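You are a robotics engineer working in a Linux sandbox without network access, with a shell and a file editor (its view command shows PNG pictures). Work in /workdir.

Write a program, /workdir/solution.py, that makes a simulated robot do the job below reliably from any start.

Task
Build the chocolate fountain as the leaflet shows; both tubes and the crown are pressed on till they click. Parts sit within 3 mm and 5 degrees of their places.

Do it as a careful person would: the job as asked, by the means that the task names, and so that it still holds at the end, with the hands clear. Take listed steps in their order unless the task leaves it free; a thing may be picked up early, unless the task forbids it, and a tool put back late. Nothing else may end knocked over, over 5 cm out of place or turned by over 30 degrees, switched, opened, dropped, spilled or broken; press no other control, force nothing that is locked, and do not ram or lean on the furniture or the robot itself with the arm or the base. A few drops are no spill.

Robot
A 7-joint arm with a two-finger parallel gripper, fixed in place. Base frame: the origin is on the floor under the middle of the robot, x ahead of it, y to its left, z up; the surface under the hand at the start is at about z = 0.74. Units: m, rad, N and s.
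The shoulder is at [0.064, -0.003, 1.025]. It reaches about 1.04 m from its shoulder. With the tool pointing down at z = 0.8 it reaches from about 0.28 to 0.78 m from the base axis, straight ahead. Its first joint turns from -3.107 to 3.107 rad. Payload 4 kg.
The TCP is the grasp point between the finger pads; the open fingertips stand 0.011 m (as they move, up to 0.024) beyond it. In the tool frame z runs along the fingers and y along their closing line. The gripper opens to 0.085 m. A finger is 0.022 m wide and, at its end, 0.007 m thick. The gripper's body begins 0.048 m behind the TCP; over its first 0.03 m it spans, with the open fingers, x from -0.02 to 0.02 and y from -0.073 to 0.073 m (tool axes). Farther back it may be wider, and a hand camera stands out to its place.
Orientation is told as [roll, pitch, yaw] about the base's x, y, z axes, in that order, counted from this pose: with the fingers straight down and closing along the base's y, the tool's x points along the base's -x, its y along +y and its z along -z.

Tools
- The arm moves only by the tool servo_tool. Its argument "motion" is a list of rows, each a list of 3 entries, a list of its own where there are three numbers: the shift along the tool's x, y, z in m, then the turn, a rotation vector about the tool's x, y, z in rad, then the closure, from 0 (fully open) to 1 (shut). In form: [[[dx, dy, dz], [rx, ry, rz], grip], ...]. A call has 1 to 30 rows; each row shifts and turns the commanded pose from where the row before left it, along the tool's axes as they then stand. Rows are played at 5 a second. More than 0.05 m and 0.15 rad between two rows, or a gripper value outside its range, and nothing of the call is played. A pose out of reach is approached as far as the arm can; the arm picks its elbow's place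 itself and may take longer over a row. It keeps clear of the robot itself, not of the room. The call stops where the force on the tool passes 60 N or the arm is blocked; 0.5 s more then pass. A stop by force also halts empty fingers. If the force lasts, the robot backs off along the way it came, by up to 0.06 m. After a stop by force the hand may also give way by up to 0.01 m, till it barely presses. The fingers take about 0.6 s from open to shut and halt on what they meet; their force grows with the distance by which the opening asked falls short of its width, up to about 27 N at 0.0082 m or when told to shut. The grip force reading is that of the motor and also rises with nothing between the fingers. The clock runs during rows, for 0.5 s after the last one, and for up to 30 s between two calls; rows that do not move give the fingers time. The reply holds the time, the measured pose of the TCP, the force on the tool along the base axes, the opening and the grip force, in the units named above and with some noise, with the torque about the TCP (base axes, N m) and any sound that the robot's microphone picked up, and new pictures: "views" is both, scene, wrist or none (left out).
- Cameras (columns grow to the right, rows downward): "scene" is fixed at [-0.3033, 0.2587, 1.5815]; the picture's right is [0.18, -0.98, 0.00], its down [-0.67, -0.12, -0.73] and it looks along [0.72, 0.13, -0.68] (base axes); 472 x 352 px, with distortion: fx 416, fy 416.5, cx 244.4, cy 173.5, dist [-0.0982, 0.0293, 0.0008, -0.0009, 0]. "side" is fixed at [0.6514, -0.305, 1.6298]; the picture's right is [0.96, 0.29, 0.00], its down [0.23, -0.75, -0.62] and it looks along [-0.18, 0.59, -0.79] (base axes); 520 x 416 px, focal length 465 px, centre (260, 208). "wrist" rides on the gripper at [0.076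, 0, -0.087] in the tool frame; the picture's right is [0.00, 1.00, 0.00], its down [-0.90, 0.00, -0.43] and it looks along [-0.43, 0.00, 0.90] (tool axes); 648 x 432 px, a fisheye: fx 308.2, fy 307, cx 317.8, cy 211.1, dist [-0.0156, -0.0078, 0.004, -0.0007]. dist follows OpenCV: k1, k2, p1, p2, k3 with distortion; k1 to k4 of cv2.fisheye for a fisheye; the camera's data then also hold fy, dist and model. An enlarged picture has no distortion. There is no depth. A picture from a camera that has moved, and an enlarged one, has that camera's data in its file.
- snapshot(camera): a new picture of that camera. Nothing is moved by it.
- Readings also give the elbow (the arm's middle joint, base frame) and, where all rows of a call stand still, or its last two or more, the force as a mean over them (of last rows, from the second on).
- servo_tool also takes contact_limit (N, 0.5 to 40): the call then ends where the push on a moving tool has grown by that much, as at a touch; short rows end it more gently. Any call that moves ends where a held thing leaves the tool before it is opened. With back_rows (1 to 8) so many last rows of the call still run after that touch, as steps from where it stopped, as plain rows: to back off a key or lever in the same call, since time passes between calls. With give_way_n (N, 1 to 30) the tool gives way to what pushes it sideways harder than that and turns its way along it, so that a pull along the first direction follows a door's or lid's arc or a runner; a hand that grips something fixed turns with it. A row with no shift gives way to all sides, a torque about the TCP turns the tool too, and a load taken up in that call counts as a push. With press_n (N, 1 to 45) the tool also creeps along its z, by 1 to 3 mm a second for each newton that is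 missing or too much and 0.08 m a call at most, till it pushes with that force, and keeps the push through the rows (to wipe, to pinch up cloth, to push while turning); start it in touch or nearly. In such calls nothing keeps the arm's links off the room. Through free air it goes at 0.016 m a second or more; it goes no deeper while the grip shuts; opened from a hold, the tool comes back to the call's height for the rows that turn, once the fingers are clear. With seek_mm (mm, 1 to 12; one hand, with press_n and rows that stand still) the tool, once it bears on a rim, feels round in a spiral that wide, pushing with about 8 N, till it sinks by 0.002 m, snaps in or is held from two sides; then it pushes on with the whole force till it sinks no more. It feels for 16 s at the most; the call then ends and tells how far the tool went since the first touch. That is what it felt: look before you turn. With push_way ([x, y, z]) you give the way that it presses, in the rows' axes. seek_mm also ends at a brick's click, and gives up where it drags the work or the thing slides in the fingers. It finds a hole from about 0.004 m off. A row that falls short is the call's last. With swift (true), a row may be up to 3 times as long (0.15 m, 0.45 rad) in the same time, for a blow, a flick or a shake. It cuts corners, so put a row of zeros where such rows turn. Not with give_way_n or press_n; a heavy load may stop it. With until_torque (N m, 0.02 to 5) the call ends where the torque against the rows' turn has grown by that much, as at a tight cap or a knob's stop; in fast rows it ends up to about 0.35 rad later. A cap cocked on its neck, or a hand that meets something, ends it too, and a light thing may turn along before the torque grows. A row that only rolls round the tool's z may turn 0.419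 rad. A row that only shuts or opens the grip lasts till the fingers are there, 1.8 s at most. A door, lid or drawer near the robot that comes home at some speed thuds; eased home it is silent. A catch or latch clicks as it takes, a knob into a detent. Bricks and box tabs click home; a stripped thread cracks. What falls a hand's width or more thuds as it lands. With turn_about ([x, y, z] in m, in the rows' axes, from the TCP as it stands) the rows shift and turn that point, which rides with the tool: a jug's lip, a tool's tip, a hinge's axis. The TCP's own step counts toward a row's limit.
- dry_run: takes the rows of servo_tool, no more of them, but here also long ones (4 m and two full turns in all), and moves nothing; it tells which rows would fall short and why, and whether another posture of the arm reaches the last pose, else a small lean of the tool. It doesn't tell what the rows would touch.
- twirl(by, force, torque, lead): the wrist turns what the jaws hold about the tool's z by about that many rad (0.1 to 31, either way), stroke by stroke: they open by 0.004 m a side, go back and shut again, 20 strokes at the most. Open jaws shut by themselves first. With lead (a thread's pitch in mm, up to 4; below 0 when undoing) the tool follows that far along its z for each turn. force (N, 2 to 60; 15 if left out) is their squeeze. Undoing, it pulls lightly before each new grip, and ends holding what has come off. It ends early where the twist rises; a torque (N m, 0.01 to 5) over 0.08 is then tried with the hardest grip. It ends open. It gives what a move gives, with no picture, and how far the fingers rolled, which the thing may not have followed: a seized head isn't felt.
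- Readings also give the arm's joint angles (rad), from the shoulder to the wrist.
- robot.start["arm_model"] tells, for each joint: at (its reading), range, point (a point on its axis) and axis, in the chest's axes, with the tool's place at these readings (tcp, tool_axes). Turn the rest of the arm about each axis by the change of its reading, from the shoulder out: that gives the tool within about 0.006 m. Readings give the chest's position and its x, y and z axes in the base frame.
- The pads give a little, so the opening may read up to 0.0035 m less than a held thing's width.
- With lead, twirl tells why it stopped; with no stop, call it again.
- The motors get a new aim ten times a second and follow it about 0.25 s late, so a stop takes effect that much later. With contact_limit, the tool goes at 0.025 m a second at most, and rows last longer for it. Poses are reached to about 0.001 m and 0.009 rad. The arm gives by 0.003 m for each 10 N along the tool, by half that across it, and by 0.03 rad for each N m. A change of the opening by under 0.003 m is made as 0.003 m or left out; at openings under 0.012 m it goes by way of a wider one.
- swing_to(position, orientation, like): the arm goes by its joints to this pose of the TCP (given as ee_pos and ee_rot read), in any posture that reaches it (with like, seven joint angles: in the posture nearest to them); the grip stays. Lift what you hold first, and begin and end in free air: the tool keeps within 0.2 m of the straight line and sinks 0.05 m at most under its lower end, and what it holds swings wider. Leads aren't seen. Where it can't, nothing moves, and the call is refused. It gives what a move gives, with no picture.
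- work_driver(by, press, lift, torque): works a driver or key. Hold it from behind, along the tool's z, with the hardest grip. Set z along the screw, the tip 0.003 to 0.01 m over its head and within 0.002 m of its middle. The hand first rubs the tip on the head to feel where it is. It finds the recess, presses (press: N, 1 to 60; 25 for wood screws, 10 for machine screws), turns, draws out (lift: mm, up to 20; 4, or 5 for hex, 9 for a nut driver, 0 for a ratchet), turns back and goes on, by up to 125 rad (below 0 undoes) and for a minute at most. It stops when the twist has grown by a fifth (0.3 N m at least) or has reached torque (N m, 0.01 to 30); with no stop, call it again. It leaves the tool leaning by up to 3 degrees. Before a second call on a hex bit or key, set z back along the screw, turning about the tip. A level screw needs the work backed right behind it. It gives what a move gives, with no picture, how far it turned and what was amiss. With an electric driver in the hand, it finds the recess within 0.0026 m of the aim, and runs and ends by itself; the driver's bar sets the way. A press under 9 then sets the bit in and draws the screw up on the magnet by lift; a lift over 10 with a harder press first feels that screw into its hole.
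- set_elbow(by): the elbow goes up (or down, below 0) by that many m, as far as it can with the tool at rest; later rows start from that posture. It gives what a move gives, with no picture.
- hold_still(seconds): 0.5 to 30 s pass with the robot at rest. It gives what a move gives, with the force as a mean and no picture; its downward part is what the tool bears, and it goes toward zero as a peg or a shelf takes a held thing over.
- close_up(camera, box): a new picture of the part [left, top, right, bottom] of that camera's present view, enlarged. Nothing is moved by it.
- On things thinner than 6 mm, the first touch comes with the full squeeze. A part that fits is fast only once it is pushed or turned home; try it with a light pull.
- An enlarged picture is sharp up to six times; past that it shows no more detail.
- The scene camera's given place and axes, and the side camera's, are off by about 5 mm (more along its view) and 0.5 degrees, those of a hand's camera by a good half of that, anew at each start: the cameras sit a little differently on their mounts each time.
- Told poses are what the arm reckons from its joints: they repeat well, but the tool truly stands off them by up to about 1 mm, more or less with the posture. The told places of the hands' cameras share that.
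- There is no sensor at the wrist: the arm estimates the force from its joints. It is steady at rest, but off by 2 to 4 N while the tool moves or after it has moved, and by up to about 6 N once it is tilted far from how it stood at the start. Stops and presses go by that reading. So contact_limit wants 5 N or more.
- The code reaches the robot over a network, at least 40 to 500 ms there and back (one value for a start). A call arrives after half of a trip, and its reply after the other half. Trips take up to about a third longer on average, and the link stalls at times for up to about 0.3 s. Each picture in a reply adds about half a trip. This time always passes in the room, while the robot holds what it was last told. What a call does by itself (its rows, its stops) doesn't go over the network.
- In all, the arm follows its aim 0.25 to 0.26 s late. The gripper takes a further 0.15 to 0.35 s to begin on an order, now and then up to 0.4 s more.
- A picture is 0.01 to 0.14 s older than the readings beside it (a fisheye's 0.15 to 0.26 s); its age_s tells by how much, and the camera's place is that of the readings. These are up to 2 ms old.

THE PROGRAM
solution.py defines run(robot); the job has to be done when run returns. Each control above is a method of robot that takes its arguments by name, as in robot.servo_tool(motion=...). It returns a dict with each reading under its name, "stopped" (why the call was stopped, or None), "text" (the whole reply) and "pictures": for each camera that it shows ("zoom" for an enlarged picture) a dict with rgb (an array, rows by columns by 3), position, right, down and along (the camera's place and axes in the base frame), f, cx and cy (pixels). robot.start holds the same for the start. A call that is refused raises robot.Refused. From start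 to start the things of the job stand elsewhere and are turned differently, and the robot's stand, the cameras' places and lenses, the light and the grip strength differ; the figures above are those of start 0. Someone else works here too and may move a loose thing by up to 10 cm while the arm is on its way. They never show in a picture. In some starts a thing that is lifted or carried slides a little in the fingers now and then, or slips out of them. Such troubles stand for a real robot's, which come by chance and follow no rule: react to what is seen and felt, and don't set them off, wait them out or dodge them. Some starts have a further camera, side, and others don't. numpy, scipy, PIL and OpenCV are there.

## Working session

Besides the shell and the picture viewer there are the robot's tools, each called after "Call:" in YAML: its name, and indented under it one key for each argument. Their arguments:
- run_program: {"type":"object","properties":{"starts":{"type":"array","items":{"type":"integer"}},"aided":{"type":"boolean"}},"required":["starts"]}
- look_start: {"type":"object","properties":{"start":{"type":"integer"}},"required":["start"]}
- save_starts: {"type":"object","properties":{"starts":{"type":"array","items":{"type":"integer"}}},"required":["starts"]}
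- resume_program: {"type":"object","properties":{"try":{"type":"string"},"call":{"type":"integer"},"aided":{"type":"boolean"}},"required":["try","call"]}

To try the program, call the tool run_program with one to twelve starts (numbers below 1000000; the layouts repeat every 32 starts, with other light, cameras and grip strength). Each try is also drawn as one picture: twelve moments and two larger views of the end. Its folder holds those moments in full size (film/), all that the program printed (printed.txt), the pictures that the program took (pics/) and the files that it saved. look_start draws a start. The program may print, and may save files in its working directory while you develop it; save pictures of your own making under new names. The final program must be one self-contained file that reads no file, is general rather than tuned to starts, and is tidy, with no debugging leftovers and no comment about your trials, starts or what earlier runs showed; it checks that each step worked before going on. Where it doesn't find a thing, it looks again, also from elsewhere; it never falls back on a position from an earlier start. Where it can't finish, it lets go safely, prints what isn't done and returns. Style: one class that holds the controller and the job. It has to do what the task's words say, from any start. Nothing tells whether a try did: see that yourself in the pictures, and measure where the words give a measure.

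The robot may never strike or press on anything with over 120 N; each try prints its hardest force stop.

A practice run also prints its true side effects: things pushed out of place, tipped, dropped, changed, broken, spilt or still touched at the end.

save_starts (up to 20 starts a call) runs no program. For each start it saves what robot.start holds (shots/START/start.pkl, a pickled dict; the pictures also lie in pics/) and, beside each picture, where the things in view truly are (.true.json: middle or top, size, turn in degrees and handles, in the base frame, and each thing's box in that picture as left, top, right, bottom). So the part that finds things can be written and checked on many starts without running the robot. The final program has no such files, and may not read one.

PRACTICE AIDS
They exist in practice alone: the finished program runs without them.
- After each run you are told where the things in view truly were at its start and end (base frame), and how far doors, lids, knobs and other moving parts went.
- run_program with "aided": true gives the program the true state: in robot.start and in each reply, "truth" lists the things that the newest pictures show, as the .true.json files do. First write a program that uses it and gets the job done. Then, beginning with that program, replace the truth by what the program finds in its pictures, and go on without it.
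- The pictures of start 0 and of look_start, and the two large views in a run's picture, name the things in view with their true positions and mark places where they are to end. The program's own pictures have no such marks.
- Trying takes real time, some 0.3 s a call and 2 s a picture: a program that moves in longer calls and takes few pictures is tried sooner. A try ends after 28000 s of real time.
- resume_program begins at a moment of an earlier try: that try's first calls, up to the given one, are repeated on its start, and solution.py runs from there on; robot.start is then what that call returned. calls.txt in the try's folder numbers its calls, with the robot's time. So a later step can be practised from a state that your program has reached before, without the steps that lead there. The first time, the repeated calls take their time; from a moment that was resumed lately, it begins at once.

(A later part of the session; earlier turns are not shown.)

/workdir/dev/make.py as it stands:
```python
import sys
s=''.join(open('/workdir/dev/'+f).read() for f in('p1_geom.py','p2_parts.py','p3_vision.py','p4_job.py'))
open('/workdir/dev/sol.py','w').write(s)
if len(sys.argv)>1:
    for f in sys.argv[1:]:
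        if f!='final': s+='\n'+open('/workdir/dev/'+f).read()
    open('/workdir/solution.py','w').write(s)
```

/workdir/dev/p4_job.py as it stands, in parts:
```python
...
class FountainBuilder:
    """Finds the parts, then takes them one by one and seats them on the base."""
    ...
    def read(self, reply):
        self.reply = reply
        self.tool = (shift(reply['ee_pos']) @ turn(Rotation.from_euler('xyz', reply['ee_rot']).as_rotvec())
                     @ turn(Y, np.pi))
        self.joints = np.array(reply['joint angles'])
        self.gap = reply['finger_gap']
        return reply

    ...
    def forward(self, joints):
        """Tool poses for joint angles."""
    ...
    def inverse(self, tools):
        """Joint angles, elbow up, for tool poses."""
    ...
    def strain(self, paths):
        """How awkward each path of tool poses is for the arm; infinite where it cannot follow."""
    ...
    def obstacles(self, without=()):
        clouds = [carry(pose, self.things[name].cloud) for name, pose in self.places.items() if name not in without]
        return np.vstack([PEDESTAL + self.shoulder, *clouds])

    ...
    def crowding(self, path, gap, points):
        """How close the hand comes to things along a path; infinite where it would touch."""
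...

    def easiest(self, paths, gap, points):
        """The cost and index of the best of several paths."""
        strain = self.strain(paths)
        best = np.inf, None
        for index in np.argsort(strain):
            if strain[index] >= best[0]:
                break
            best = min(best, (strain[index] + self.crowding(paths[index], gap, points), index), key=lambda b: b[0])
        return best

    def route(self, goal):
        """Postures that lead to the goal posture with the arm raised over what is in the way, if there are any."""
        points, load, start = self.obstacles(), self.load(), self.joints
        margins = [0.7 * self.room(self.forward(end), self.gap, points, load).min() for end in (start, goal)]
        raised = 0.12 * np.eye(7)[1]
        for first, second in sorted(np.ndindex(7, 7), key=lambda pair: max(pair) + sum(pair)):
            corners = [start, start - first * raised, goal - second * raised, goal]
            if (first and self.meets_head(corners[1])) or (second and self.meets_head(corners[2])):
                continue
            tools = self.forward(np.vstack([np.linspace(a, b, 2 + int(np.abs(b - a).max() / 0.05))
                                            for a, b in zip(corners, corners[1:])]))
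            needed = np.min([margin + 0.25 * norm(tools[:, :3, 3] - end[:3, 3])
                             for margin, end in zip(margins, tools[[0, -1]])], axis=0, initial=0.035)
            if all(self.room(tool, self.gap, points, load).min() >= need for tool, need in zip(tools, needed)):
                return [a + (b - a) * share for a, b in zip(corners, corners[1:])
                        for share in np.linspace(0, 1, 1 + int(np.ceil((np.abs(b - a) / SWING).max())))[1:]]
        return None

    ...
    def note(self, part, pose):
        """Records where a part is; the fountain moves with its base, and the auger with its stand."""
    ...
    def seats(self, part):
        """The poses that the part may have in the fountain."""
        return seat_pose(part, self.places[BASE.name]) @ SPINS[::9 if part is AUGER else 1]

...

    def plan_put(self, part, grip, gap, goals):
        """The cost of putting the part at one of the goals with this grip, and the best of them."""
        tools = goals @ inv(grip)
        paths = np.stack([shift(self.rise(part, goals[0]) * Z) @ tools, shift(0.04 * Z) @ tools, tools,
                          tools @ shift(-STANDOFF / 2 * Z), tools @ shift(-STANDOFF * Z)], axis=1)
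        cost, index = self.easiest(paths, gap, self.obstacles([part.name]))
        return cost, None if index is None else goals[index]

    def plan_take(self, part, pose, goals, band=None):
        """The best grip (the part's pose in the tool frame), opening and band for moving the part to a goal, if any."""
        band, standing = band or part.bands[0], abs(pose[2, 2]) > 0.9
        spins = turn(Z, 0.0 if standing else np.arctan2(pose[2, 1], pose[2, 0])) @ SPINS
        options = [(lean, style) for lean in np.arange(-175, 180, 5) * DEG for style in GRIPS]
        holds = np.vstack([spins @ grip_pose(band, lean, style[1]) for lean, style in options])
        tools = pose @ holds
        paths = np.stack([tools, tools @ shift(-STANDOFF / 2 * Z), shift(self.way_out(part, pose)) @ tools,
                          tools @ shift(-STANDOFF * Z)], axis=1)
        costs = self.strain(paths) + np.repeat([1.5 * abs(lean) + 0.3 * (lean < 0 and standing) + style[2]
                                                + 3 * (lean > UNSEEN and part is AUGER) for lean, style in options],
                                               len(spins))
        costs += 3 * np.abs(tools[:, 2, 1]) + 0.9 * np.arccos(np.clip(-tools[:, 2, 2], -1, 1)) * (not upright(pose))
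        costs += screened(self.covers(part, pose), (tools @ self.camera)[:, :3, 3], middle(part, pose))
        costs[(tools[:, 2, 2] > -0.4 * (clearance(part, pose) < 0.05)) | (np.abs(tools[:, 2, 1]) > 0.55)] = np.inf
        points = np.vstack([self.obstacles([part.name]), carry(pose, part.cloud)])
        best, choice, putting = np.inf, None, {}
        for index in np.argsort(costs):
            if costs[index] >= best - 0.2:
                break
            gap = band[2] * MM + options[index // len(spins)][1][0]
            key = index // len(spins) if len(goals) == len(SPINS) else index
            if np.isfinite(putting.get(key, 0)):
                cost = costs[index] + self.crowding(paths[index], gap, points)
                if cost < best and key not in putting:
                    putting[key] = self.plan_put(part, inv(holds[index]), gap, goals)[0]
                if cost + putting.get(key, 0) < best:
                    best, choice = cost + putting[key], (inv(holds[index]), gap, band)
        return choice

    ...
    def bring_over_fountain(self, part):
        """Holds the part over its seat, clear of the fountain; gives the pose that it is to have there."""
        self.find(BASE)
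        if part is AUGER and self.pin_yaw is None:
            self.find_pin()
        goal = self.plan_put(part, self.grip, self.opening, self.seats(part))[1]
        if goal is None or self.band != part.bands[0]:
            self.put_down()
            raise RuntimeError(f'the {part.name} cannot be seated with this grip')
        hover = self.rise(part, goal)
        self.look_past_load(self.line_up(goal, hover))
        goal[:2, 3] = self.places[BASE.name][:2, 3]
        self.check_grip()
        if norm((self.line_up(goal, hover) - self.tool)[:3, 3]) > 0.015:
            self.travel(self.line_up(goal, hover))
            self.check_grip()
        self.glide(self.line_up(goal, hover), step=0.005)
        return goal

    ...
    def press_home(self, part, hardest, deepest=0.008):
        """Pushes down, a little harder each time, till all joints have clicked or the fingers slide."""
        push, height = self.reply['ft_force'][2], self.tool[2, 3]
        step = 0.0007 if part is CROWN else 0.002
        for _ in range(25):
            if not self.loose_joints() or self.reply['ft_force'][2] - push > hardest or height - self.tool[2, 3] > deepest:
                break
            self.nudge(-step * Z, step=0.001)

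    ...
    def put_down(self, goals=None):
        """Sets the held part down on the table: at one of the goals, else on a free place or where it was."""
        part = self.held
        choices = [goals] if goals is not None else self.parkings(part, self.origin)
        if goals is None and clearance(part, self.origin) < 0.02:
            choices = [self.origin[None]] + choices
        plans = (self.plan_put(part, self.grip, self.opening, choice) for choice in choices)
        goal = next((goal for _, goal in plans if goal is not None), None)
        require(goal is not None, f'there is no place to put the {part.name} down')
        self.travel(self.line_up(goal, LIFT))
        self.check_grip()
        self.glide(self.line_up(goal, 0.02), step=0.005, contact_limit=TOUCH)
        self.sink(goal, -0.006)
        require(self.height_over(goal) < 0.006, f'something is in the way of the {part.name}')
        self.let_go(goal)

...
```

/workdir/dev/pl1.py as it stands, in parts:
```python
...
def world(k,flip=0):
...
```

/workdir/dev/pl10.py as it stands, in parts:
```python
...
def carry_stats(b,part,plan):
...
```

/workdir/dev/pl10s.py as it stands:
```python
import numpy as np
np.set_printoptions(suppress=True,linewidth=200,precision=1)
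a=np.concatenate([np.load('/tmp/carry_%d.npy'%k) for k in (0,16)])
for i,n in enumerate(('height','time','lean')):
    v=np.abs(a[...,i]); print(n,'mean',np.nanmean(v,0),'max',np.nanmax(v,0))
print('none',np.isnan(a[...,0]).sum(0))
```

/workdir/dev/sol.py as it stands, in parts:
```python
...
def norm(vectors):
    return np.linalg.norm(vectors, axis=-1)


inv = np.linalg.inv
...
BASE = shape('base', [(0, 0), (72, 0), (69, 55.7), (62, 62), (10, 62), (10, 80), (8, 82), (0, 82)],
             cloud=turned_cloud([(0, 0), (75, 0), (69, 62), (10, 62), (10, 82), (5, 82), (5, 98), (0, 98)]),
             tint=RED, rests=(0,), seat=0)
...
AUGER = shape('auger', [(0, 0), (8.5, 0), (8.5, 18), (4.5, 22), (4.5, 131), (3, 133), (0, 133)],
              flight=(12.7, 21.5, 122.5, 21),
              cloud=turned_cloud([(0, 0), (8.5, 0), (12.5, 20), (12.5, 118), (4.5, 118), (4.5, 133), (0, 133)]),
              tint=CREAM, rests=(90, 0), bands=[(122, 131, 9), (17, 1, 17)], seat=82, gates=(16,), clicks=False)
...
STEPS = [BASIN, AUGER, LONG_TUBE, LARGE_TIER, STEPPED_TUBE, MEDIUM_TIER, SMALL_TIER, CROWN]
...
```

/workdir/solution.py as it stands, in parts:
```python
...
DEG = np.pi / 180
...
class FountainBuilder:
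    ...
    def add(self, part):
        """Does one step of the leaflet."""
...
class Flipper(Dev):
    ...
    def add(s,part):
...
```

```bash
cd /workdir/dev && grep -n "easiest" p4_job.py && python - <<'E'
p='p4_job.py'; s=open(p).read()
a=s.index('    def easiest(self'); b=s.index('    def route(self')
s=s[:a]+s[b:]
old='''        cost, index = self.easiest(paths, gap, self.obstacles([part.name]))
        return cost, None if index is None else goals[index]
'''
new='''        detour = norm(self.inverse(paths[:, 0]) - self.joints)
        costs = self.strain(paths) + 0.25 * (detour - detour.min())
        points = self.obstacles([part.name])
        best, choice = np.inf, None
        for index in np.argsort(costs):
            if costs[index] >= best:
                break
            cost = costs[index] + self.crowding(paths[index], gap, points)
            if cost < best:
                best, choice = cost, goals[index]
        return best, choice
'''
assert old in s; s=s.replace(old,new)
open(p,'w').write(s)
E
python make.py; time (python pl10.py 0 16 & python pl10.py 16 32; wait) && python pl10s.py
```

```text
214:    def easiest(self, paths, gap, points):
687:        cost, index = self.easiest(paths, gap, self.obstacles([part.name]))
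height mean [16.7 18.9 29.7 30.8 29.7 30.6 34.7 34.8] max [22.8 21.8 41.8 34.3 38.9 34.8 41.4 42.8]
time mean [ 5.2  3.9 10.9  6.4 10.3  6.7  6.2  6. ] max [ 7.3  5.5 18.7  8.6 15.2  8.8  9.3  9. ]
lean mean [ 0.5  4.7 67.8 40.  73.4 44.7  3.9  3.1] max [ 10.  20.  90.  40. 100.  45.  30.  10.]
none [0 0 0 0 0 0 0 0]
real	2m6.461s
user	4m1.432s
sys	0m0.796s
```

```bash
cd /workdir/dev && python - <<'E'
p='p4_job.py'; s=open(p).read()
s=s.replace('''    def plan_put(self, part, grip, gap, goals):
        """The cost of putting the part at one of the goals with this grip, and the best of them."""''','''    def plan_put(self, part, grip, gap, goals, start):
        """The cost of bringing the part from a tool pose to one of the goals with this grip, and the best of them."""''')
s=s.replace("norm(self.inverse(paths[:, 0]) - self.joints)","norm(self.inverse(paths[:, 0]) - self.inverse(start))")
s=s.replace("self.plan_put(part, inv(holds[index]), gap, goals)[0]","self.plan_put(part, inv(holds[index]), gap, goals, tools[index])[0]")
s=s.replace("self.plan_put(part, self.grip, self.opening, self.seats(part))[1]","self.plan_put(part, self.grip, self.opening, self.seats(part), self.tool)[1]")
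s=s.replace("self.plan_put(part, self.grip, self.opening, choice)","self.plan_put(part, self.grip, self.opening, choice, self.tool)")
open(p,'w').write(s)
E
grep -n "plan_put" p4_job.py | wc -l; python make.py; cat > pl11.py <<'E'
from pl10 import *
for k in map(int,sys.argv[1:]):
    b=world(k)
    for part in STEPS:
        plan=b.plan_take(part,b.places[part.name],b.seats(part))
        r0=FountainBuilder.route
        def route(goal):
            st=r0(b,goal); base=b.places['base'][:3,3]
            print('    ',' > '.join('%s'%np.round(((b.forward(q)@b.grip)[:3,3]-base)*100).astype(int) for q in [b.joints]+(st or [])),end='')
            return st
        b.route=route; print(k,part.name[:6],end='')
        R=carry_stats(b,part,plan); print(' h%.0f t%.0f'%(R.h*100,R.t))
        b.built.append(part);b.note(BASE,b.places['base']);b.auger_is_loose|=part is AUGER
E
python pl11.py 19 7 12
```

```text
4
19 basin     [-17  12   6] > [-16  13  14] > [  0 -12  14]     [  0 -12  14] > [ 0  0 14] h14 t6
19 auger     [-33  19   7] > [ 1  1 22] > [ 0  0 14] h22 t4
19 long t     [  6 -21   8] > [ -4 -16  20] > [-18 -16  26]     [-18 -16  26] > [-10 -16  24] > [ 0  0 33] > [ 0  0 26] h32 t14
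19 large      [19 -8  6] > [ 0 -8 33] > [ 0 -8 26]     [ 0 -8 26] > [ 0  0 26] h32 t5
19 steppe     [ 16 -32   8] > [  4 -18  22] > [-14 -13  29]     [-14 -13  29] > [ -6 -19  24] > [ 0  0 33] > [ 0  0 25] h32 t15
19 medium     [ 33 -18   6] > [ 0 -8 33] > [ 0 -8 26]     [ 0 -8 26] > [ 0  0 26] h33 t6
19 small      [ -3 -22   6] > [ -1 -21  12] > [  3 -10  23] > [ 0  0 34] > [ 0  0 26] h34 t7
19 crown     [ -9 -15   6] > [ -6 -13  19] > [-1 -5 26] > [ 0  0 34] > [ 0  0 26] h34 t8
7 basin     [-5 25  6] > [-8 14 11] > [-12   0  14]     [-12   0  14] > [ 0  0 14] h14 t6
7 auger     [-25  30   7] > [ 0  0 14] h14 t3
7 long t     [  8 -24   8] > [  4 -19  16] > [ 4 -8 26]     [ 4 -8 26] > [ 0  0 26] h26 t10
7 large      [25 -2  6] > [28  1 20] > [-8  0 29] > [-8  0 26]     [-8  0 26] > [ 0  0 26] h29 t7
7 steppe     [ 21 -32   8] > [ 12 -12  26]     [ 12 -12  26] > [ 0  0 26] h26 t8
7 medium     [ 38 -12   6] > [21 -7 20] > [ 0 -8 30] > [ 0 -8 26]     [ 0 -8 26] > [ 0  0 26] h29 t7
7 small      [  5 -16   6] > [  8 -14  15] > [ 0  0 36] > [ 0  0 26] h35 t6
7 crown     [14  6  6] > [16  8 13] > [ 0  0 31] > [ 0  0 26] h31 t5
12 basin     [-16  12   6] > [-11   1  24] > [-12   0  18]     [-12   0  18] > [ 0  0 14] h23 t5
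12 auger     [-24  30   7] > [ 0  0 14] h14 t3
12 long t     [ 29 -30   8] > [ 32 -30  24] > [14 -9 23] > [-1  0 29] > [-16   6  42] > [-16   8  26]     [-16   8  26] > [ 0  0 26] h41 t13
12 large      [ 14 -10   6] > [ 16 -10  13] > [ 0 -8 31] > [ 0 -8 26]     [ 0 -8 26] > [ 0  0 26] h30 t6
12 steppe     [ 15 -23   8] > [ 8 -3 18] > [-16  19  39] > [-16  20  25]     [-16  20  25] > [-6 13 27] > [ 0  0 25] h38 t13
12 medium     [ 33 -13   6] > [18 -8 20] > [ 0 -8 32] > [ 0 -8 26]     [ 0 -8 26] > [ 0  0 26] h31 t7
12 small      [  9 -29   6] > [ 0  0 33] > [ 0  0 26] h32 t4
12 crown     [  3 -18   6] > [  5 -17  12] > [-1 -1 39] > [ 0  0 26] h39 t6
```

```bash
cd /workdir && python dev/make.py final && awk 'length>120{print FILENAME":"FNR": "length": "$0}' solution.py; python - <<'E'
import ast,re
s=open('/workdir/solution.py').read(); t=ast.parse(s)
names=set()
for n in ast.walk(t):
    if isinstance(n,(ast.FunctionDef,ast.ClassDef)): names.add(n.name)
    if isinstance(n,ast.alias): names.add(n.asname or n.name)
    if isinstance(n,ast.Name) and isinstance(n.ctx,ast.Store): names.add(n.id)
    if isinstance(n,ast.Attribute) and isinstance(n.ctx,ast.Store): names.add(n.attr)
    if isinstance(n,ast.arg): names.add(n.arg)
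print([n for n in names if len(re.findall(r'\b'+n+r'\b',s))<2])
E
grep -n "#" solution.py | cut -c1-150
```

```text
solution.py:430: 121:     """The picture laid out on a level square round the centre: the square's points, their colours and which are seen."""
solution.py:478: 121:     """The tilts at which a part is told from afar: by its colour at any rest, by its circle only where that is level."""
solution.py:991: 121:         """Fits of the part, lying any way and at any likely height, in an enlarged picture round a spot of the table."""
solution.py:1209: 122:         tilts = sorted((rest * DEG for rest in part.rests if rest < 180), key=lambda tilt: abs(np.cos(tilt) - pose[2, 2]))
solution.py:1395: 123:             if not self.loose_joints() or self.reply['ft_force'][2] - push > hardest or height - self.tool[2, 3] > deepest:
['run', '__init__']
16:# ---------------------------------------------------------------- poses (4 x 4, may be stacked)
52:# ---------------------------------------------------------------- shapes
230:# ---------------------------------------------------------------- the parts
231:# tint: the mix of log colours in which it stands out; ring: radius and height of its clearest circle;
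232:# rests: the tilts at which it stays on the table;
233:# bands: inner end, open end and width of where it is gripped to be seated, then of where else it can be picked up;
234:# seat: the height of its foot above the table in the finished fountain;
235:# gates: the heights over the seat at which a close fit begins on its way down.
280:# ---------------------------------------------------------------- pictures
544:# ---------------------------------------------------------------- grips
546:HAND_MARGINS = np.array([1, 2, 2, 1, 2, 2, 3, 6, 6, 6, 6]) * MM  # the least room for each box of the hand
547:HAND_COMFORT = np.array([4, 6, 5, 4, 6, 5, 10, 25, 25, 25, 25]) * MM  # the further room that is worth having
548:GRIPS = [(0.016, 0.009, 0.0), (0.007, 0.009, 0.8), (0.007, 0.005, 1.6)]  # spare opening, depth past the axis, cost
549:SWING = np.array([0.8, 0.6, 1.0, 0.9, 1.2, 0.9, 2.2])  # the most that each joint turns in one swing
551:            (60, 0.55), (-60, 0.55)]  # bearing in degrees from the base's, and distance
552:FOUND = {RED: 0.35, CREAM: 0.35, WOOD: 0.5, None: 0.42}  # the share of its edges by which a part is known, by tint
553:STILL_THERE = 0.22  # the share that is enough where the part is expected
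554:HEAD_BEARING, HEAD_HEIGHT = 1.42, 1.395  # beyond this bearing, the forearm has to stay under the robot's head
555:WINDOW = 0.07  # how far round its middle an enlarged picture is searched for a fallen part
556:UNSEEN = 55 * DEG  # held at a greater lean, the auger's foot points out of the camera's sight
560:TOUCH = 7  # N
561:TUBE_PUSH, CROWN_PUSH = 40, 16  # N, at the most
562:SOCKET_PLAY = 10 * DEG  # how far the auger turns either way on its pin
626:    # ------------------------------------------------------------ moving
797:    # ------------------------------------------------------------ seeing
1181:    # ------------------------------------------------------------ planning
1260:    # ------------------------------------------------------------ handling
1477:    # ------------------------------------------------------------ the job
```

```bash
cd /workdir/dev && python - <<'E'
def sub(p,a,b):
    s=open(p).read(); assert a in s,a; open(p,'w').write(s.replace(a,b))
sub('p3_vision.py',"The picture laid out on a level square round the centre: the square's points, their colours and which are seen.","The picture laid out on a level square round the centre: its points, their colours and which are seen.")
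sub('p3_vision.py',"The tilts at which a part is told from afar: by its colour at any rest, by its circle only where that is level.","The tilts at which a part is told from afar: by its colour at any rest, by its circle where that is level.")
sub('p4_job.py',"Fits of the part, lying any way and at any likely height, in an enlarged picture round a spot of the table.","Fits of the part, lying any way and at any likely height, in an enlarged picture round the spot.")
sub('p4_job.py',"        tilts = sorted((rest * DEG for rest in part.rests if rest < 180), key=lambda tilt: abs(np.cos(tilt) - pose[2, 2]))\n",
"        tilts = [rest * DEG for rest in part.rests if rest < 180]\n        tilts.sort(key=lambda tilt: abs(np.cos(tilt) - pose[2, 2]))\n")
sub('p4_job.py',"""        push, height = self.reply['ft_force'][2], self.tool[2, 3]
""","""        most, lowest = self.reply['ft_force'][2] + hardest, self.tool[2, 3] - deepest
""")
sub('p4_job.py',"self.reply['ft_force'][2] - push > hardest or height - self.tool[2, 3] > deepest:","self.reply['ft_force'][2] > most or self.tool[2, 3] < lowest:")
E
cd /workdir && python dev/make.py final && awk 'length>120' solution.py | wc -l && python -c "import solution" && cp solution.py dev/final_a.py
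```

```text
0
```

Call:
run_program:
  starts: [1024,1025,1026,1027,1028,1029,1030,1031,1032,1033,1034,1035]

```text
start 1024: the program ran to its end; ended at 607 s after 379 calls; force stops 0; side effects: none; picture: runs/037_start1024/film.png
truly, at the start (base frame, m): fountain base middle [0.451, 0.368, 0.789], turned -146.0 degrees; steel basin middle [0.285, 0.488, 0.754], turned -47.0 degrees; white auger middle [0.133, 0.604, 0.814], turned -13.0 degrees; large tier middle [0.605, 0.227, 0.757], turned -29.0 degrees; medium tier middle [0.828, 0.217, 0.756], turned -12.0 degrees; small tier middle [0.385, 0.201, 0.754], turned -90.0 degrees; long tube middle [0.438, 0.103, 0.789], turned -34.0 degrees; stepped tube middle [0.691, 0.06, 0.76], turned -63.0 degrees; steel crown middle [0.234, 0.328, 0.752], turned 97.0 degrees
truly, at the end (base frame, m): fountain base middle [0.452, 0.368, 0.789], turned -146.0 degrees; steel basin middle [0.452, 0.368, 0.816], turned -67.0 degrees; white auger middle [0.451, 0.368, 0.888], turned -56.0 degrees; large tier middle [0.451, 0.368, 0.859], turned -13.0 degrees; medium tier middle [0.451, 0.368, 0.895], turned -18.0 degrees; small tier middle [0.451, 0.368, 0.928], turned -76.0 degrees; long tube middle [0.452, 0.368, 0.855], turned -20.0 degrees; stepped tube middle [0.452, 0.368, 0.927], turned 162.0 degrees; steel crown middle [0.452, 0.368, 0.964], turned 82.0 degrees; fountain leaflet middle [0.506, 0.703, 0.873], turned -36.0 degrees
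The fountain is built.

start 1025: the program ran to its end; ended at 577 s after 382 calls; force stops 0; side effects: none; picture: runs/037_start1025/film.png
truly, at the start (base frame, m): fountain base middle [0.502, 0.332, 0.789], turned -45.0 degrees; steel basin middle [0.366, 0.498, 0.754], turned -42.0 degrees; white auger middle [0.193, 0.455, 0.814], turned -33.0 degrees; large tier middle [0.705, 0.266, 0.757], turned 127.0 degrees; medium tier middle [0.725, 0.01, 0.756], turned -86.0 degrees; small tier middle [0.629, 0.407, 0.754], turned 130.0 degrees; long tube middle [0.506, 0.165, 0.76], turned -135.0 degrees; stepped tube middle [0.61, 0.144, 0.76], turned 86.0 degrees; steel crown middle [0.281, 0.354, 0.752], turned 180.0 degrees
truly, at the end (base frame, m): fountain base middle [0.502, 0.332, 0.789], turned -45.0 degrees; steel basin middle [0.503, 0.332, 0.816], turned -63.0 degrees; white auger middle [0.502, 0.332, 0.888], turned -45.0 degrees; large tier middle [0.503, 0.332, 0.859], turned 162.0 degrees; medium tier middle [0.503, 0.332, 0.895], turned -51.0 degrees; small tier middle [0.503, 0.332, 0.928], turned 125.0 degrees; long tube middle [0.503, 0.332, 0.855], turned -96.0 degrees; stepped tube middle [0.503, 0.332, 0.927], turned -76.0 degrees; steel crown middle [0.503, 0.332, 0.964], turned 155.0 degrees
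The fountain is built.

start 1026: the program ran to its end; ended at 694 s after 367 calls; force stops 0; side effects: none; picture: runs/037_start1026/film.png
truly, at the start (base frame, m): fountain base middle [0.423, 0.504, 0.789], turned -137.0 degrees; steel basin middle [0.186, 0.596, 0.754], turned -51.0 degrees; white auger middle [0.074, 0.744, 0.814], turned -50.0 degrees; large tier middle [0.554, 0.375, 0.757], turned 72.0 degrees; medium tier middle [0.707, 0.259, 0.756], turned -166.0 degrees; small tier middle [0.432, 0.198, 0.754], turned 33.0 degrees; long tube middle [0.246, 0.415, 0.76], turned 0.0 degrees; stepped tube middle [0.34, 0.335, 0.76], turned 79.0 degrees; steel crown middle [0.121, 0.419, 0.752], turned -134.0 degrees
truly, at the end (base frame, m): fountain base middle [0.423, 0.504, 0.789], turned -137.0 degrees; steel basin middle [0.423, 0.504, 0.816], turned -72.0 degrees; white auger middle [0.423, 0.504, 0.888], turned -47.0 degrees; large tier middle [0.423, 0.504, 0.859], turned 76.0 degrees; medium tier middle [0.424, 0.503, 0.895], turned -133.0 degrees; small tier middle [0.424, 0.504, 0.928], turned 57.0 degrees; long tube middle [0.423, 0.504, 0.855], turned -59.0 degrees; stepped tube middle [0.423, 0.504, 0.927], turned -65.0 degrees; steel crown middle [0.423, 0.504, 0.964], turned 158.0 degrees
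The fountain is built.

start 1027: the program ran to its end; ended at 607 s after 450 calls; force stops 0; side effects: none; picture: runs/037_start1027/film.png
truly, at the start (base frame, m): fountain base middle [0.551, 0.435, 0.789], turned 44.0 degrees; steel basin middle [0.354, 0.537, 0.754], turned -57.0 degrees; white auger middle [0.113, 0.559, 0.814], turned -7.0 degrees; large tier middle [0.66, 0.306, 0.757], turned -32.0 degrees; medium tier middle [0.744, 0.163, 0.756], turned -4.0 degrees; small tier middle [0.433, 0.314, 0.754], turned -144.0 degrees; long tube middle [0.567, 0.156, 0.76], turned 154.0 degrees; stepped tube middle [0.679, 0.032, 0.76], turned 83.0 degrees; steel crown middle [0.303, 0.297, 0.752], turned 10.0 degrees
truly, at the end (base frame, m): fountain base middle [0.551, 0.436, 0.789], turned 44.0 degrees; steel basin middle [0.551, 0.436, 0.816], turned -68.0 degrees; white auger middle [0.551, 0.436, 0.888], turned -46.0 degrees; large tier middle [0.551, 0.436, 0.859], turned -30.0 degrees; medium tier middle [0.551, 0.435, 0.895], turned 19.0 degrees; small tier middle [0.551, 0.435, 0.928], turned 179.0 degrees; long tube middle [0.551, 0.436, 0.855], turned 159.0 degrees; stepped tube middle [0.551, 0.436, 0.927], turned -150.0 degrees; steel crown middle [0.551, 0.436, 0.964], turned -69.0 degrees; fountain leaflet middle [0.489, 0.815, 0.873], turned -52.0 degrees
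Mishap: the stepped tube slipped out of the fingers.
The fountain is built.

start 1028: the program ran to its end; ended at 551 s after 364 calls; force stops 0; side effects: none; picture: runs/037_start1028/film.png
truly, at the start (base frame, m): fountain base middle [0.408, 0.391, 0.789], turned -36.0 degrees; steel basin middle [0.259, 0.52, 0.754], turned -48.0 degrees; white auger middle [0.047, 0.572, 0.814], turned -32.0 degrees; large tier middle [0.616, 0.323, 0.757], turned -42.0 degrees; medium tier middle [0.783, 0.26, 0.756], turned -43.0 degrees; small tier middle [0.423, 0.172, 0.754], turned -147.0 degrees; long tube middle [0.318, 0.268, 0.76], turned 91.0 degrees; stepped tube middle [0.553, 0.06, 0.76], turned -174.0 degrees; steel crown middle [0.213, 0.364, 0.752], turned -146.0 degrees; auger stand middle [0.047, 0.572, 0.752], turned -32.0 degrees
truly, at the end (base frame, m): fountain base middle [0.408, 0.391, 0.789], turned -36.0 degrees; steel basin middle [0.408, 0.392, 0.816], turned -68.0 degrees; white auger middle [0.408, 0.391, 0.888], turned -36.0 degrees; large tier middle [0.408, 0.392, 0.859], turned -18.0 degrees; medium tier middle [0.408, 0.391, 0.895], turned 11.0 degrees; small tier middle [0.409, 0.392, 0.928], turned -132.0 degrees; long tube middle [0.408, 0.392, 0.855], turned 174.0 degrees; stepped tube middle [0.408, 0.392, 0.927], turned -72.0 degrees; steel crown middle [0.408, 0.392, 0.964], turned -172.0 degrees
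The fountain is built.

start 1029: the program ran to its end; ended at 539 s after 380 calls; force stops 0; side effects: none; picture: runs/037_start1029/film.png
truly, at the start (base frame, m): fountain base middle [0.444, 0.351, 0.789], turned -44.0 degrees; steel basin middle [0.301, 0.493, 0.754], turned 50.0 degrees; white auger middle [0.15, 0.584, 0.814], turned -69.0 degrees; large tier middle [0.609, 0.231, 0.757], turned -159.0 degrees; medium tier middle [0.804, 0.135, 0.756], turned 98.0 degrees; small tier middle [0.419, 0.162, 0.754], turned 152.0 degrees; long tube middle [0.517, 0.092, 0.76], turned 70.0 degrees; stepped tube middle [0.545, 0.012, 0.76], turned -50.0 degrees; steel crown middle [0.336, 0.275, 0.752], turned -56.0 degrees; auger stand middle [0.15, 0.584, 0.752], turned -69.0 degrees; fountain leaflet middle [0.46, 0.713, 0.873], turned -55.0 degrees
truly, at the end (base frame, m): fountain base middle [0.444, 0.351, 0.789], turned -44.0 degrees; steel basin middle [0.444, 0.351, 0.816], turned 30.0 degrees; white auger middle [0.444, 0.351, 0.888], turned -134.0 degrees; large tier middle [0.445, 0.351, 0.859], turned -143.0 degrees; medium tier middle [0.445, 0.352, 0.895], turned 104.0 degrees; small tier middle [0.445, 0.351, 0.928], turned 179.0 degrees; long tube middle [0.444, 0.351, 0.855], turned 166.0 degrees; stepped tube middle [0.444, 0.351, 0.927], turned -111.0 degrees; steel crown middle [0.444, 0.351, 0.964], turned -91.0 degrees
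The fountain is built.

start 1030: the program ran to its end; ended at 540 s after 404 calls; force stops 0; side effects: none; picture: runs/037_start1030/film.png
truly, at the start (base frame, m): fountain base middle [0.417, 0.404, 0.789], turned -53.0 degrees; steel basin middle [0.25, 0.519, 0.754], turned -43.0 degrees; white auger middle [0.167, 0.647, 0.814], turned -25.0 degrees; large tier middle [0.616, 0.336, 0.757], turned 156.0 degrees; medium tier middle [0.714, 0.204, 0.756], turned -115.0 degrees; small tier middle [0.561, 0.118, 0.754], turned -151.0 degrees; long tube middle [0.44, 0.11, 0.76], turned -41.0 degrees; stepped tube middle [0.436, 0.236, 0.76], turned 39.0 degrees; steel crown middle [0.088, 0.58, 0.752], turned -82.0 degrees; auger stand middle [0.167, 0.647, 0.752], turned -25.0 degrees
truly, at the end (base frame, m): fountain base middle [0.417, 0.404, 0.789], turned -53.0 degrees; steel basin middle [0.417, 0.404, 0.816], turned -74.0 degrees; white auger middle [0.417, 0.404, 0.888], turned -53.0 degrees; large tier middle [0.417, 0.405, 0.859], turned 174.0 degrees; medium tier middle [0.418, 0.404, 0.895], turned -87.0 degrees; small tier middle [0.417, 0.405, 0.928], turned -114.0 degrees; long tube middle [0.417, 0.404, 0.855], turned -72.0 degrees; stepped tube middle [0.417, 0.404, 0.927], turned -61.0 degrees; steel crown middle [0.417, 0.404, 0.964], turned -123.0 degrees
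Mishap: the basin is no longer where it was.
The fountain is built.

start 1031: the program ran to its end; ended at 536 s after 380 calls; force stops 0; side effects: none; picture: runs/037_start1031/film.png
truly, at the start (base frame, m): fountain base middle [0.311, 0.323, 0.789], turned -43.0 degrees; steel basin middle [0.26, 0.577, 0.754], turned -116.0 degrees; white auger middle [0.06, 0.627, 0.814], turned -70.0 degrees; large tier middle [0.563, 0.306, 0.757], turned 63.0 degrees; medium tier middle [0.688, 0.199, 0.756], turned -36.0 degrees; small tier middle [0.356, 0.165, 0.754], turned 110.0 degrees; long tube middle [0.437, 0.078, 0.76], turned -9.0 degrees; stepped tube middle [0.54, 0.038, 0.76], turned 61.0 degrees; steel crown middle [0.456, 0.388, 0.752], turned 32.0 degrees; auger stand middle [0.06, 0.627, 0.752], turned -70.0 degrees
truly, at the end (base frame, m): fountain base middle [0.311, 0.323, 0.789], turned -43.0 degrees; steel basin middle [0.311, 0.323, 0.816], turned -136.0 degrees; white auger middle [0.311, 0.323, 0.888], turned -133.0 degrees; large tier middle [0.31, 0.322, 0.859], turned 80.0 degrees; medium tier middle [0.311, 0.322, 0.895], turned -23.0 degrees; small tier middle [0.31, 0.322, 0.928], turned 103.0 degrees; long tube middle [0.311, 0.323, 0.855], turned -55.0 degrees; stepped tube middle [0.311, 0.323, 0.927], turned -142.0 degrees; steel crown middle [0.311, 0.323, 0.964], turned 40.0 degrees
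The fountain is built.

start 1032: the program ran to its end; ended at 541 s after 392 calls; force stops 0; side effects: none; picture: runs/037_start1032/film.png
truly, at the start (base frame, m): fountain base middle [0.38, 0.355, 0.789], turned -37.0 degrees; steel basin middle [0.275, 0.523, 0.754], turned -43.0 degrees; white auger middle [0.036, 0.528, 0.814], turned -76.0 degrees; large tier middle [0.512, 0.24, 0.757], turned -135.0 degrees; medium tier middle [0.694, 0.27, 0.756], turned 158.0 degrees; small tier middle [0.423, 0.08, 0.754], turned 124.0 degrees; long tube middle [0.343, 0.165, 0.76], turned -37.0 degrees; stepped tube middle [0.61, 0.133, 0.76], turned 125.0 degrees; steel crown middle [0.209, 0.34, 0.752], turned 143.0 degrees; auger stand middle [0.036, 0.528, 0.752], turned -76.0 degrees
truly, at the end (base frame, m): fountain base middle [0.38, 0.355, 0.789], turned -37.0 degrees; steel basin middle [0.38, 0.354, 0.816], turned -63.0 degrees; white auger middle [0.379, 0.355, 0.888], turned -128.0 degrees; large tier middle [0.381, 0.355, 0.859], turned -113.0 degrees; medium tier middle [0.38, 0.354, 0.895], turned -169.0 degrees; small tier middle [0.38, 0.355, 0.928], turned 145.0 degrees; long tube middle [0.38, 0.354, 0.855], turned 163.0 degrees; stepped tube middle [0.38, 0.354, 0.927], turned -46.0 degrees; steel crown middle [0.38, 0.354, 0.964], turned 127.0 degrees
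The fountain is built.

start 1033: the program ran to its end; ended at 616 s after 388 calls; force stops 0; side effects: none; picture: runs/037_start1033/film.png
truly, at the start (base frame, m): fountain base middle [0.497, 0.405, 0.789], turned -42.0 degrees; steel basin middle [0.354, 0.527, 0.754], turned -47.0 degrees; white auger middle [0.216, 0.648, 0.814], turned -10.0 degrees; large tier middle [0.624, 0.277, 0.757], turned -41.0 degrees; medium tier middle [0.8, 0.228, 0.756], turned -122.0 degrees; small tier middle [0.467, 0.242, 0.754], turned 142.0 degrees; long tube middle [0.682, 0.119, 0.76], turned -72.0 degrees; stepped tube middle [0.463, 0.121, 0.76], turned -26.0 degrees; steel crown middle [0.268, 0.417, 0.752], turned -125.0 degrees; auger stand middle [0.216, 0.648, 0.752], turned -10.0 degrees
truly, at the end (base frame, m): fountain base middle [0.497, 0.405, 0.789], turned -42.0 degrees; steel basin middle [0.496, 0.406, 0.816], turned -66.0 degrees; white auger middle [0.497, 0.405, 0.888], turned -45.0 degrees; large tier middle [0.496, 0.407, 0.859], turned -43.0 degrees; medium tier middle [0.496, 0.406, 0.895], turned -111.0 degrees; small tier middle [0.496, 0.406, 0.928], turned 149.0 degrees; long tube middle [0.496, 0.406, 0.855], turned -61.0 degrees; stepped tube middle [0.496, 0.406, 0.927], turned 149.0 degrees; steel crown middle [0.496, 0.406, 0.964], turned -127.0 degrees; fountain leaflet middle [0.515, 0.69, 0.873], turned -42.0 degrees
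The fountain is built.

start 1034: the program ran to its end; ended at 785 s after 481 calls; force stops 0; side effects: none; picture: runs/037_start1034/film.png
truly, at the start (base frame, m): fountain base middle [0.383, 0.504, 0.789], turned -44.0 degrees; steel basin middle [0.22, 0.598, 0.754], turned -43.0 degrees; white auger middle [0.159, 0.764, 0.814], turned -40.0 degrees; large tier middle [0.558, 0.393, 0.757], turned -139.0 degrees; medium tier middle [0.459, 0.24, 0.756], turned -53.0 degrees; small tier middle [0.258, 0.392, 0.754], turned -34.0 degrees; long tube middle [0.318, 0.292, 0.76], turned 31.0 degrees; stepped tube middle [0.592, 0.146, 0.76], turned -173.0 degrees; steel crown middle [0.049, 0.688, 0.752], turned 124.0 degrees
truly, at the end (base frame, m): fountain base middle [0.383, 0.504, 0.789], turned -44.0 degrees; steel basin middle [0.383, 0.505, 0.816], turned -63.0 degrees; white auger middle [0.383, 0.504, 0.888], turned -45.0 degrees; large tier middle [0.383, 0.505, 0.859], turned -119.0 degrees; medium tier middle [0.383, 0.505, 0.895], turned -41.0 degrees; small tier middle [0.383, 0.505, 0.928], turned -40.0 degrees; long tube middle [0.383, 0.505, 0.855], turned -63.0 degrees; stepped tube middle [0.383, 0.505, 0.927], turned -49.0 degrees; steel crown middle [0.383, 0.505, 0.964], turned 103.0 degrees; fountain leaflet middle [0.36, 0.822, 0.873], turned -49.0 degrees
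Mishap: the stepped tube slipped out of the fingers.
Mishap: the medium tier slipped out of the fingers.
Mishap: the small tier slipped out of the fingers.
The fountain is built.

start 1035: the program ran to its end; ended at 525 s after 382 calls; force stops 0; side effects: none; picture: runs/037_start1035/film.png
truly, at the start (base frame, m): fountain base middle [0.387, 0.51, 0.789], turned -43.0 degrees; steel basin middle [0.29, 0.687, 0.754], turned -44.0 degrees; white auger middle [0.096, 0.624, 0.814], turned -33.0 degrees; large tier middle [0.646, 0.455, 0.757], turned -57.0 degrees; medium tier middle [0.764, 0.316, 0.756], turned 75.0 degrees; small tier middle [0.536, 0.273, 0.754], turned -74.0 degrees; long tube middle [0.431, 0.341, 0.76], turned -148.0 degrees; stepped tube middle [0.617, 0.19, 0.76], turned 41.0 degrees; steel crown middle [0.255, 0.45, 0.752], turned -99.0 degrees; auger stand middle [0.096, 0.624, 0.752], turned -33.0 degrees
truly, at the end (base frame, m): fountain base middle [0.387, 0.51, 0.789], turned -43.0 degrees; steel basin middle [0.387, 0.51, 0.816], turned -53.0 degrees; white auger middle [0.388, 0.51, 0.888], turned -43.0 degrees; large tier middle [0.387, 0.511, 0.859], turned -11.0 degrees; medium tier middle [0.386, 0.51, 0.895], turned 131.0 degrees; small tier middle [0.387, 0.511, 0.928], turned -48.0 degrees; long tube middle [0.387, 0.51, 0.855], turned 167.0 degrees; stepped tube middle [0.387, 0.51, 0.927], turned -62.0 degrees; steel crown middle [0.387, 0.51, 0.964], turned -103.0 degrees
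The fountain is built.
```

View /workdir/runs/037_start1034/film.png

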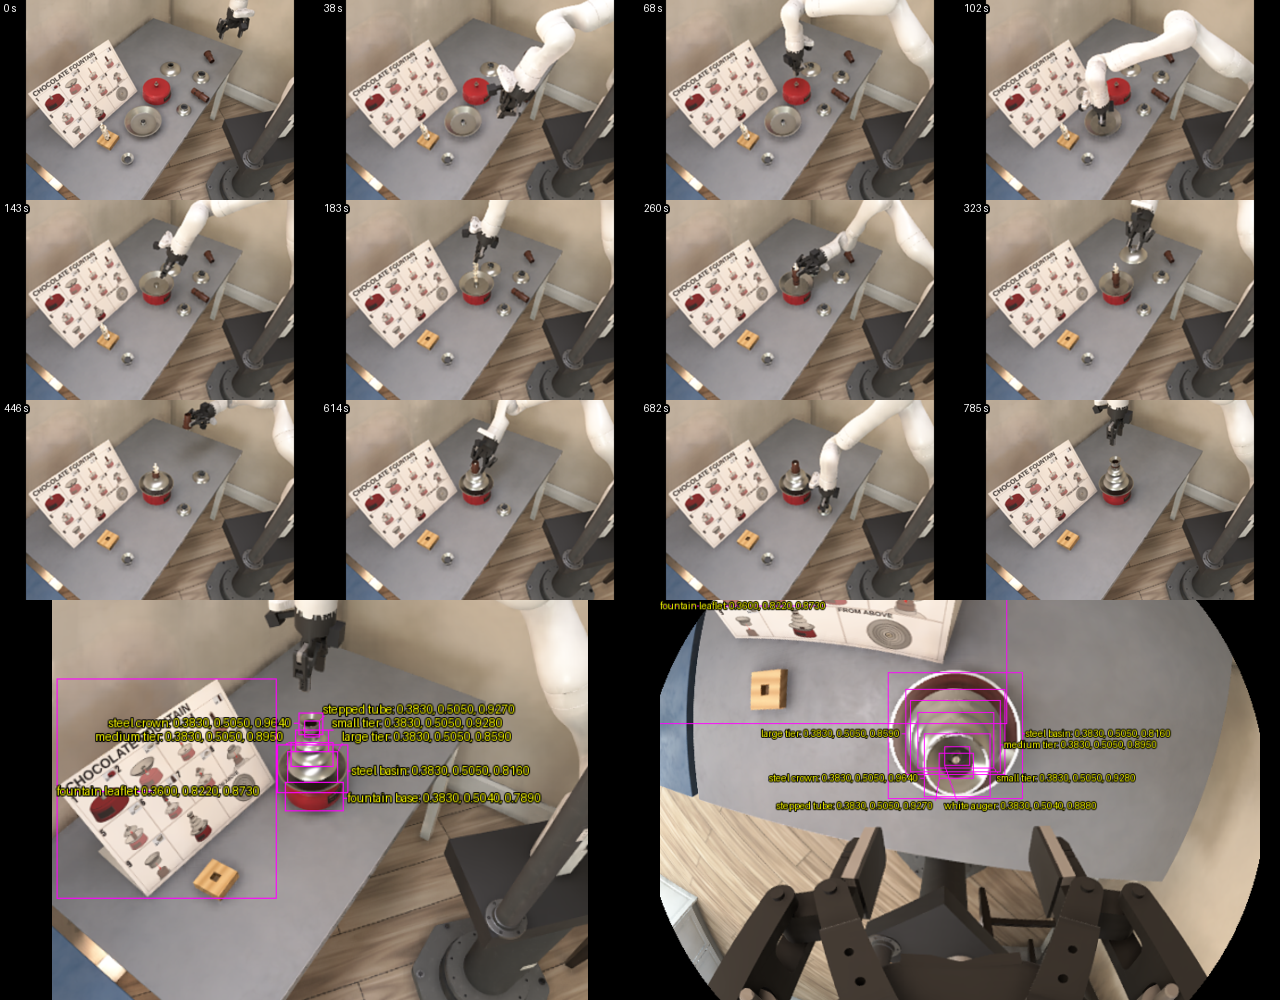

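```bash
cd /workdir; ls runs/037_start1034; head -5 runs/037_start1034/calls.txt | cut -c1-200; tail -4 runs/037_start1034/calls.txt | cut -c1-200; grep -c -i "snap\b\|thud" runs/037_start1034/calls.txt
```

```text
calls.txt
film
film.png
pics
printed.txt
solution.py
1 1.8 s servo_tool
2 4.0 s servo_tool
3 8.8 s swing_to
4 13.5 s swing_to
5 14.9 s hold_still
478 780.1 s servo_tool
479 782.8 s servo_tool
480 783.1 s close_up
481 784.6 s servo_tool
0
```

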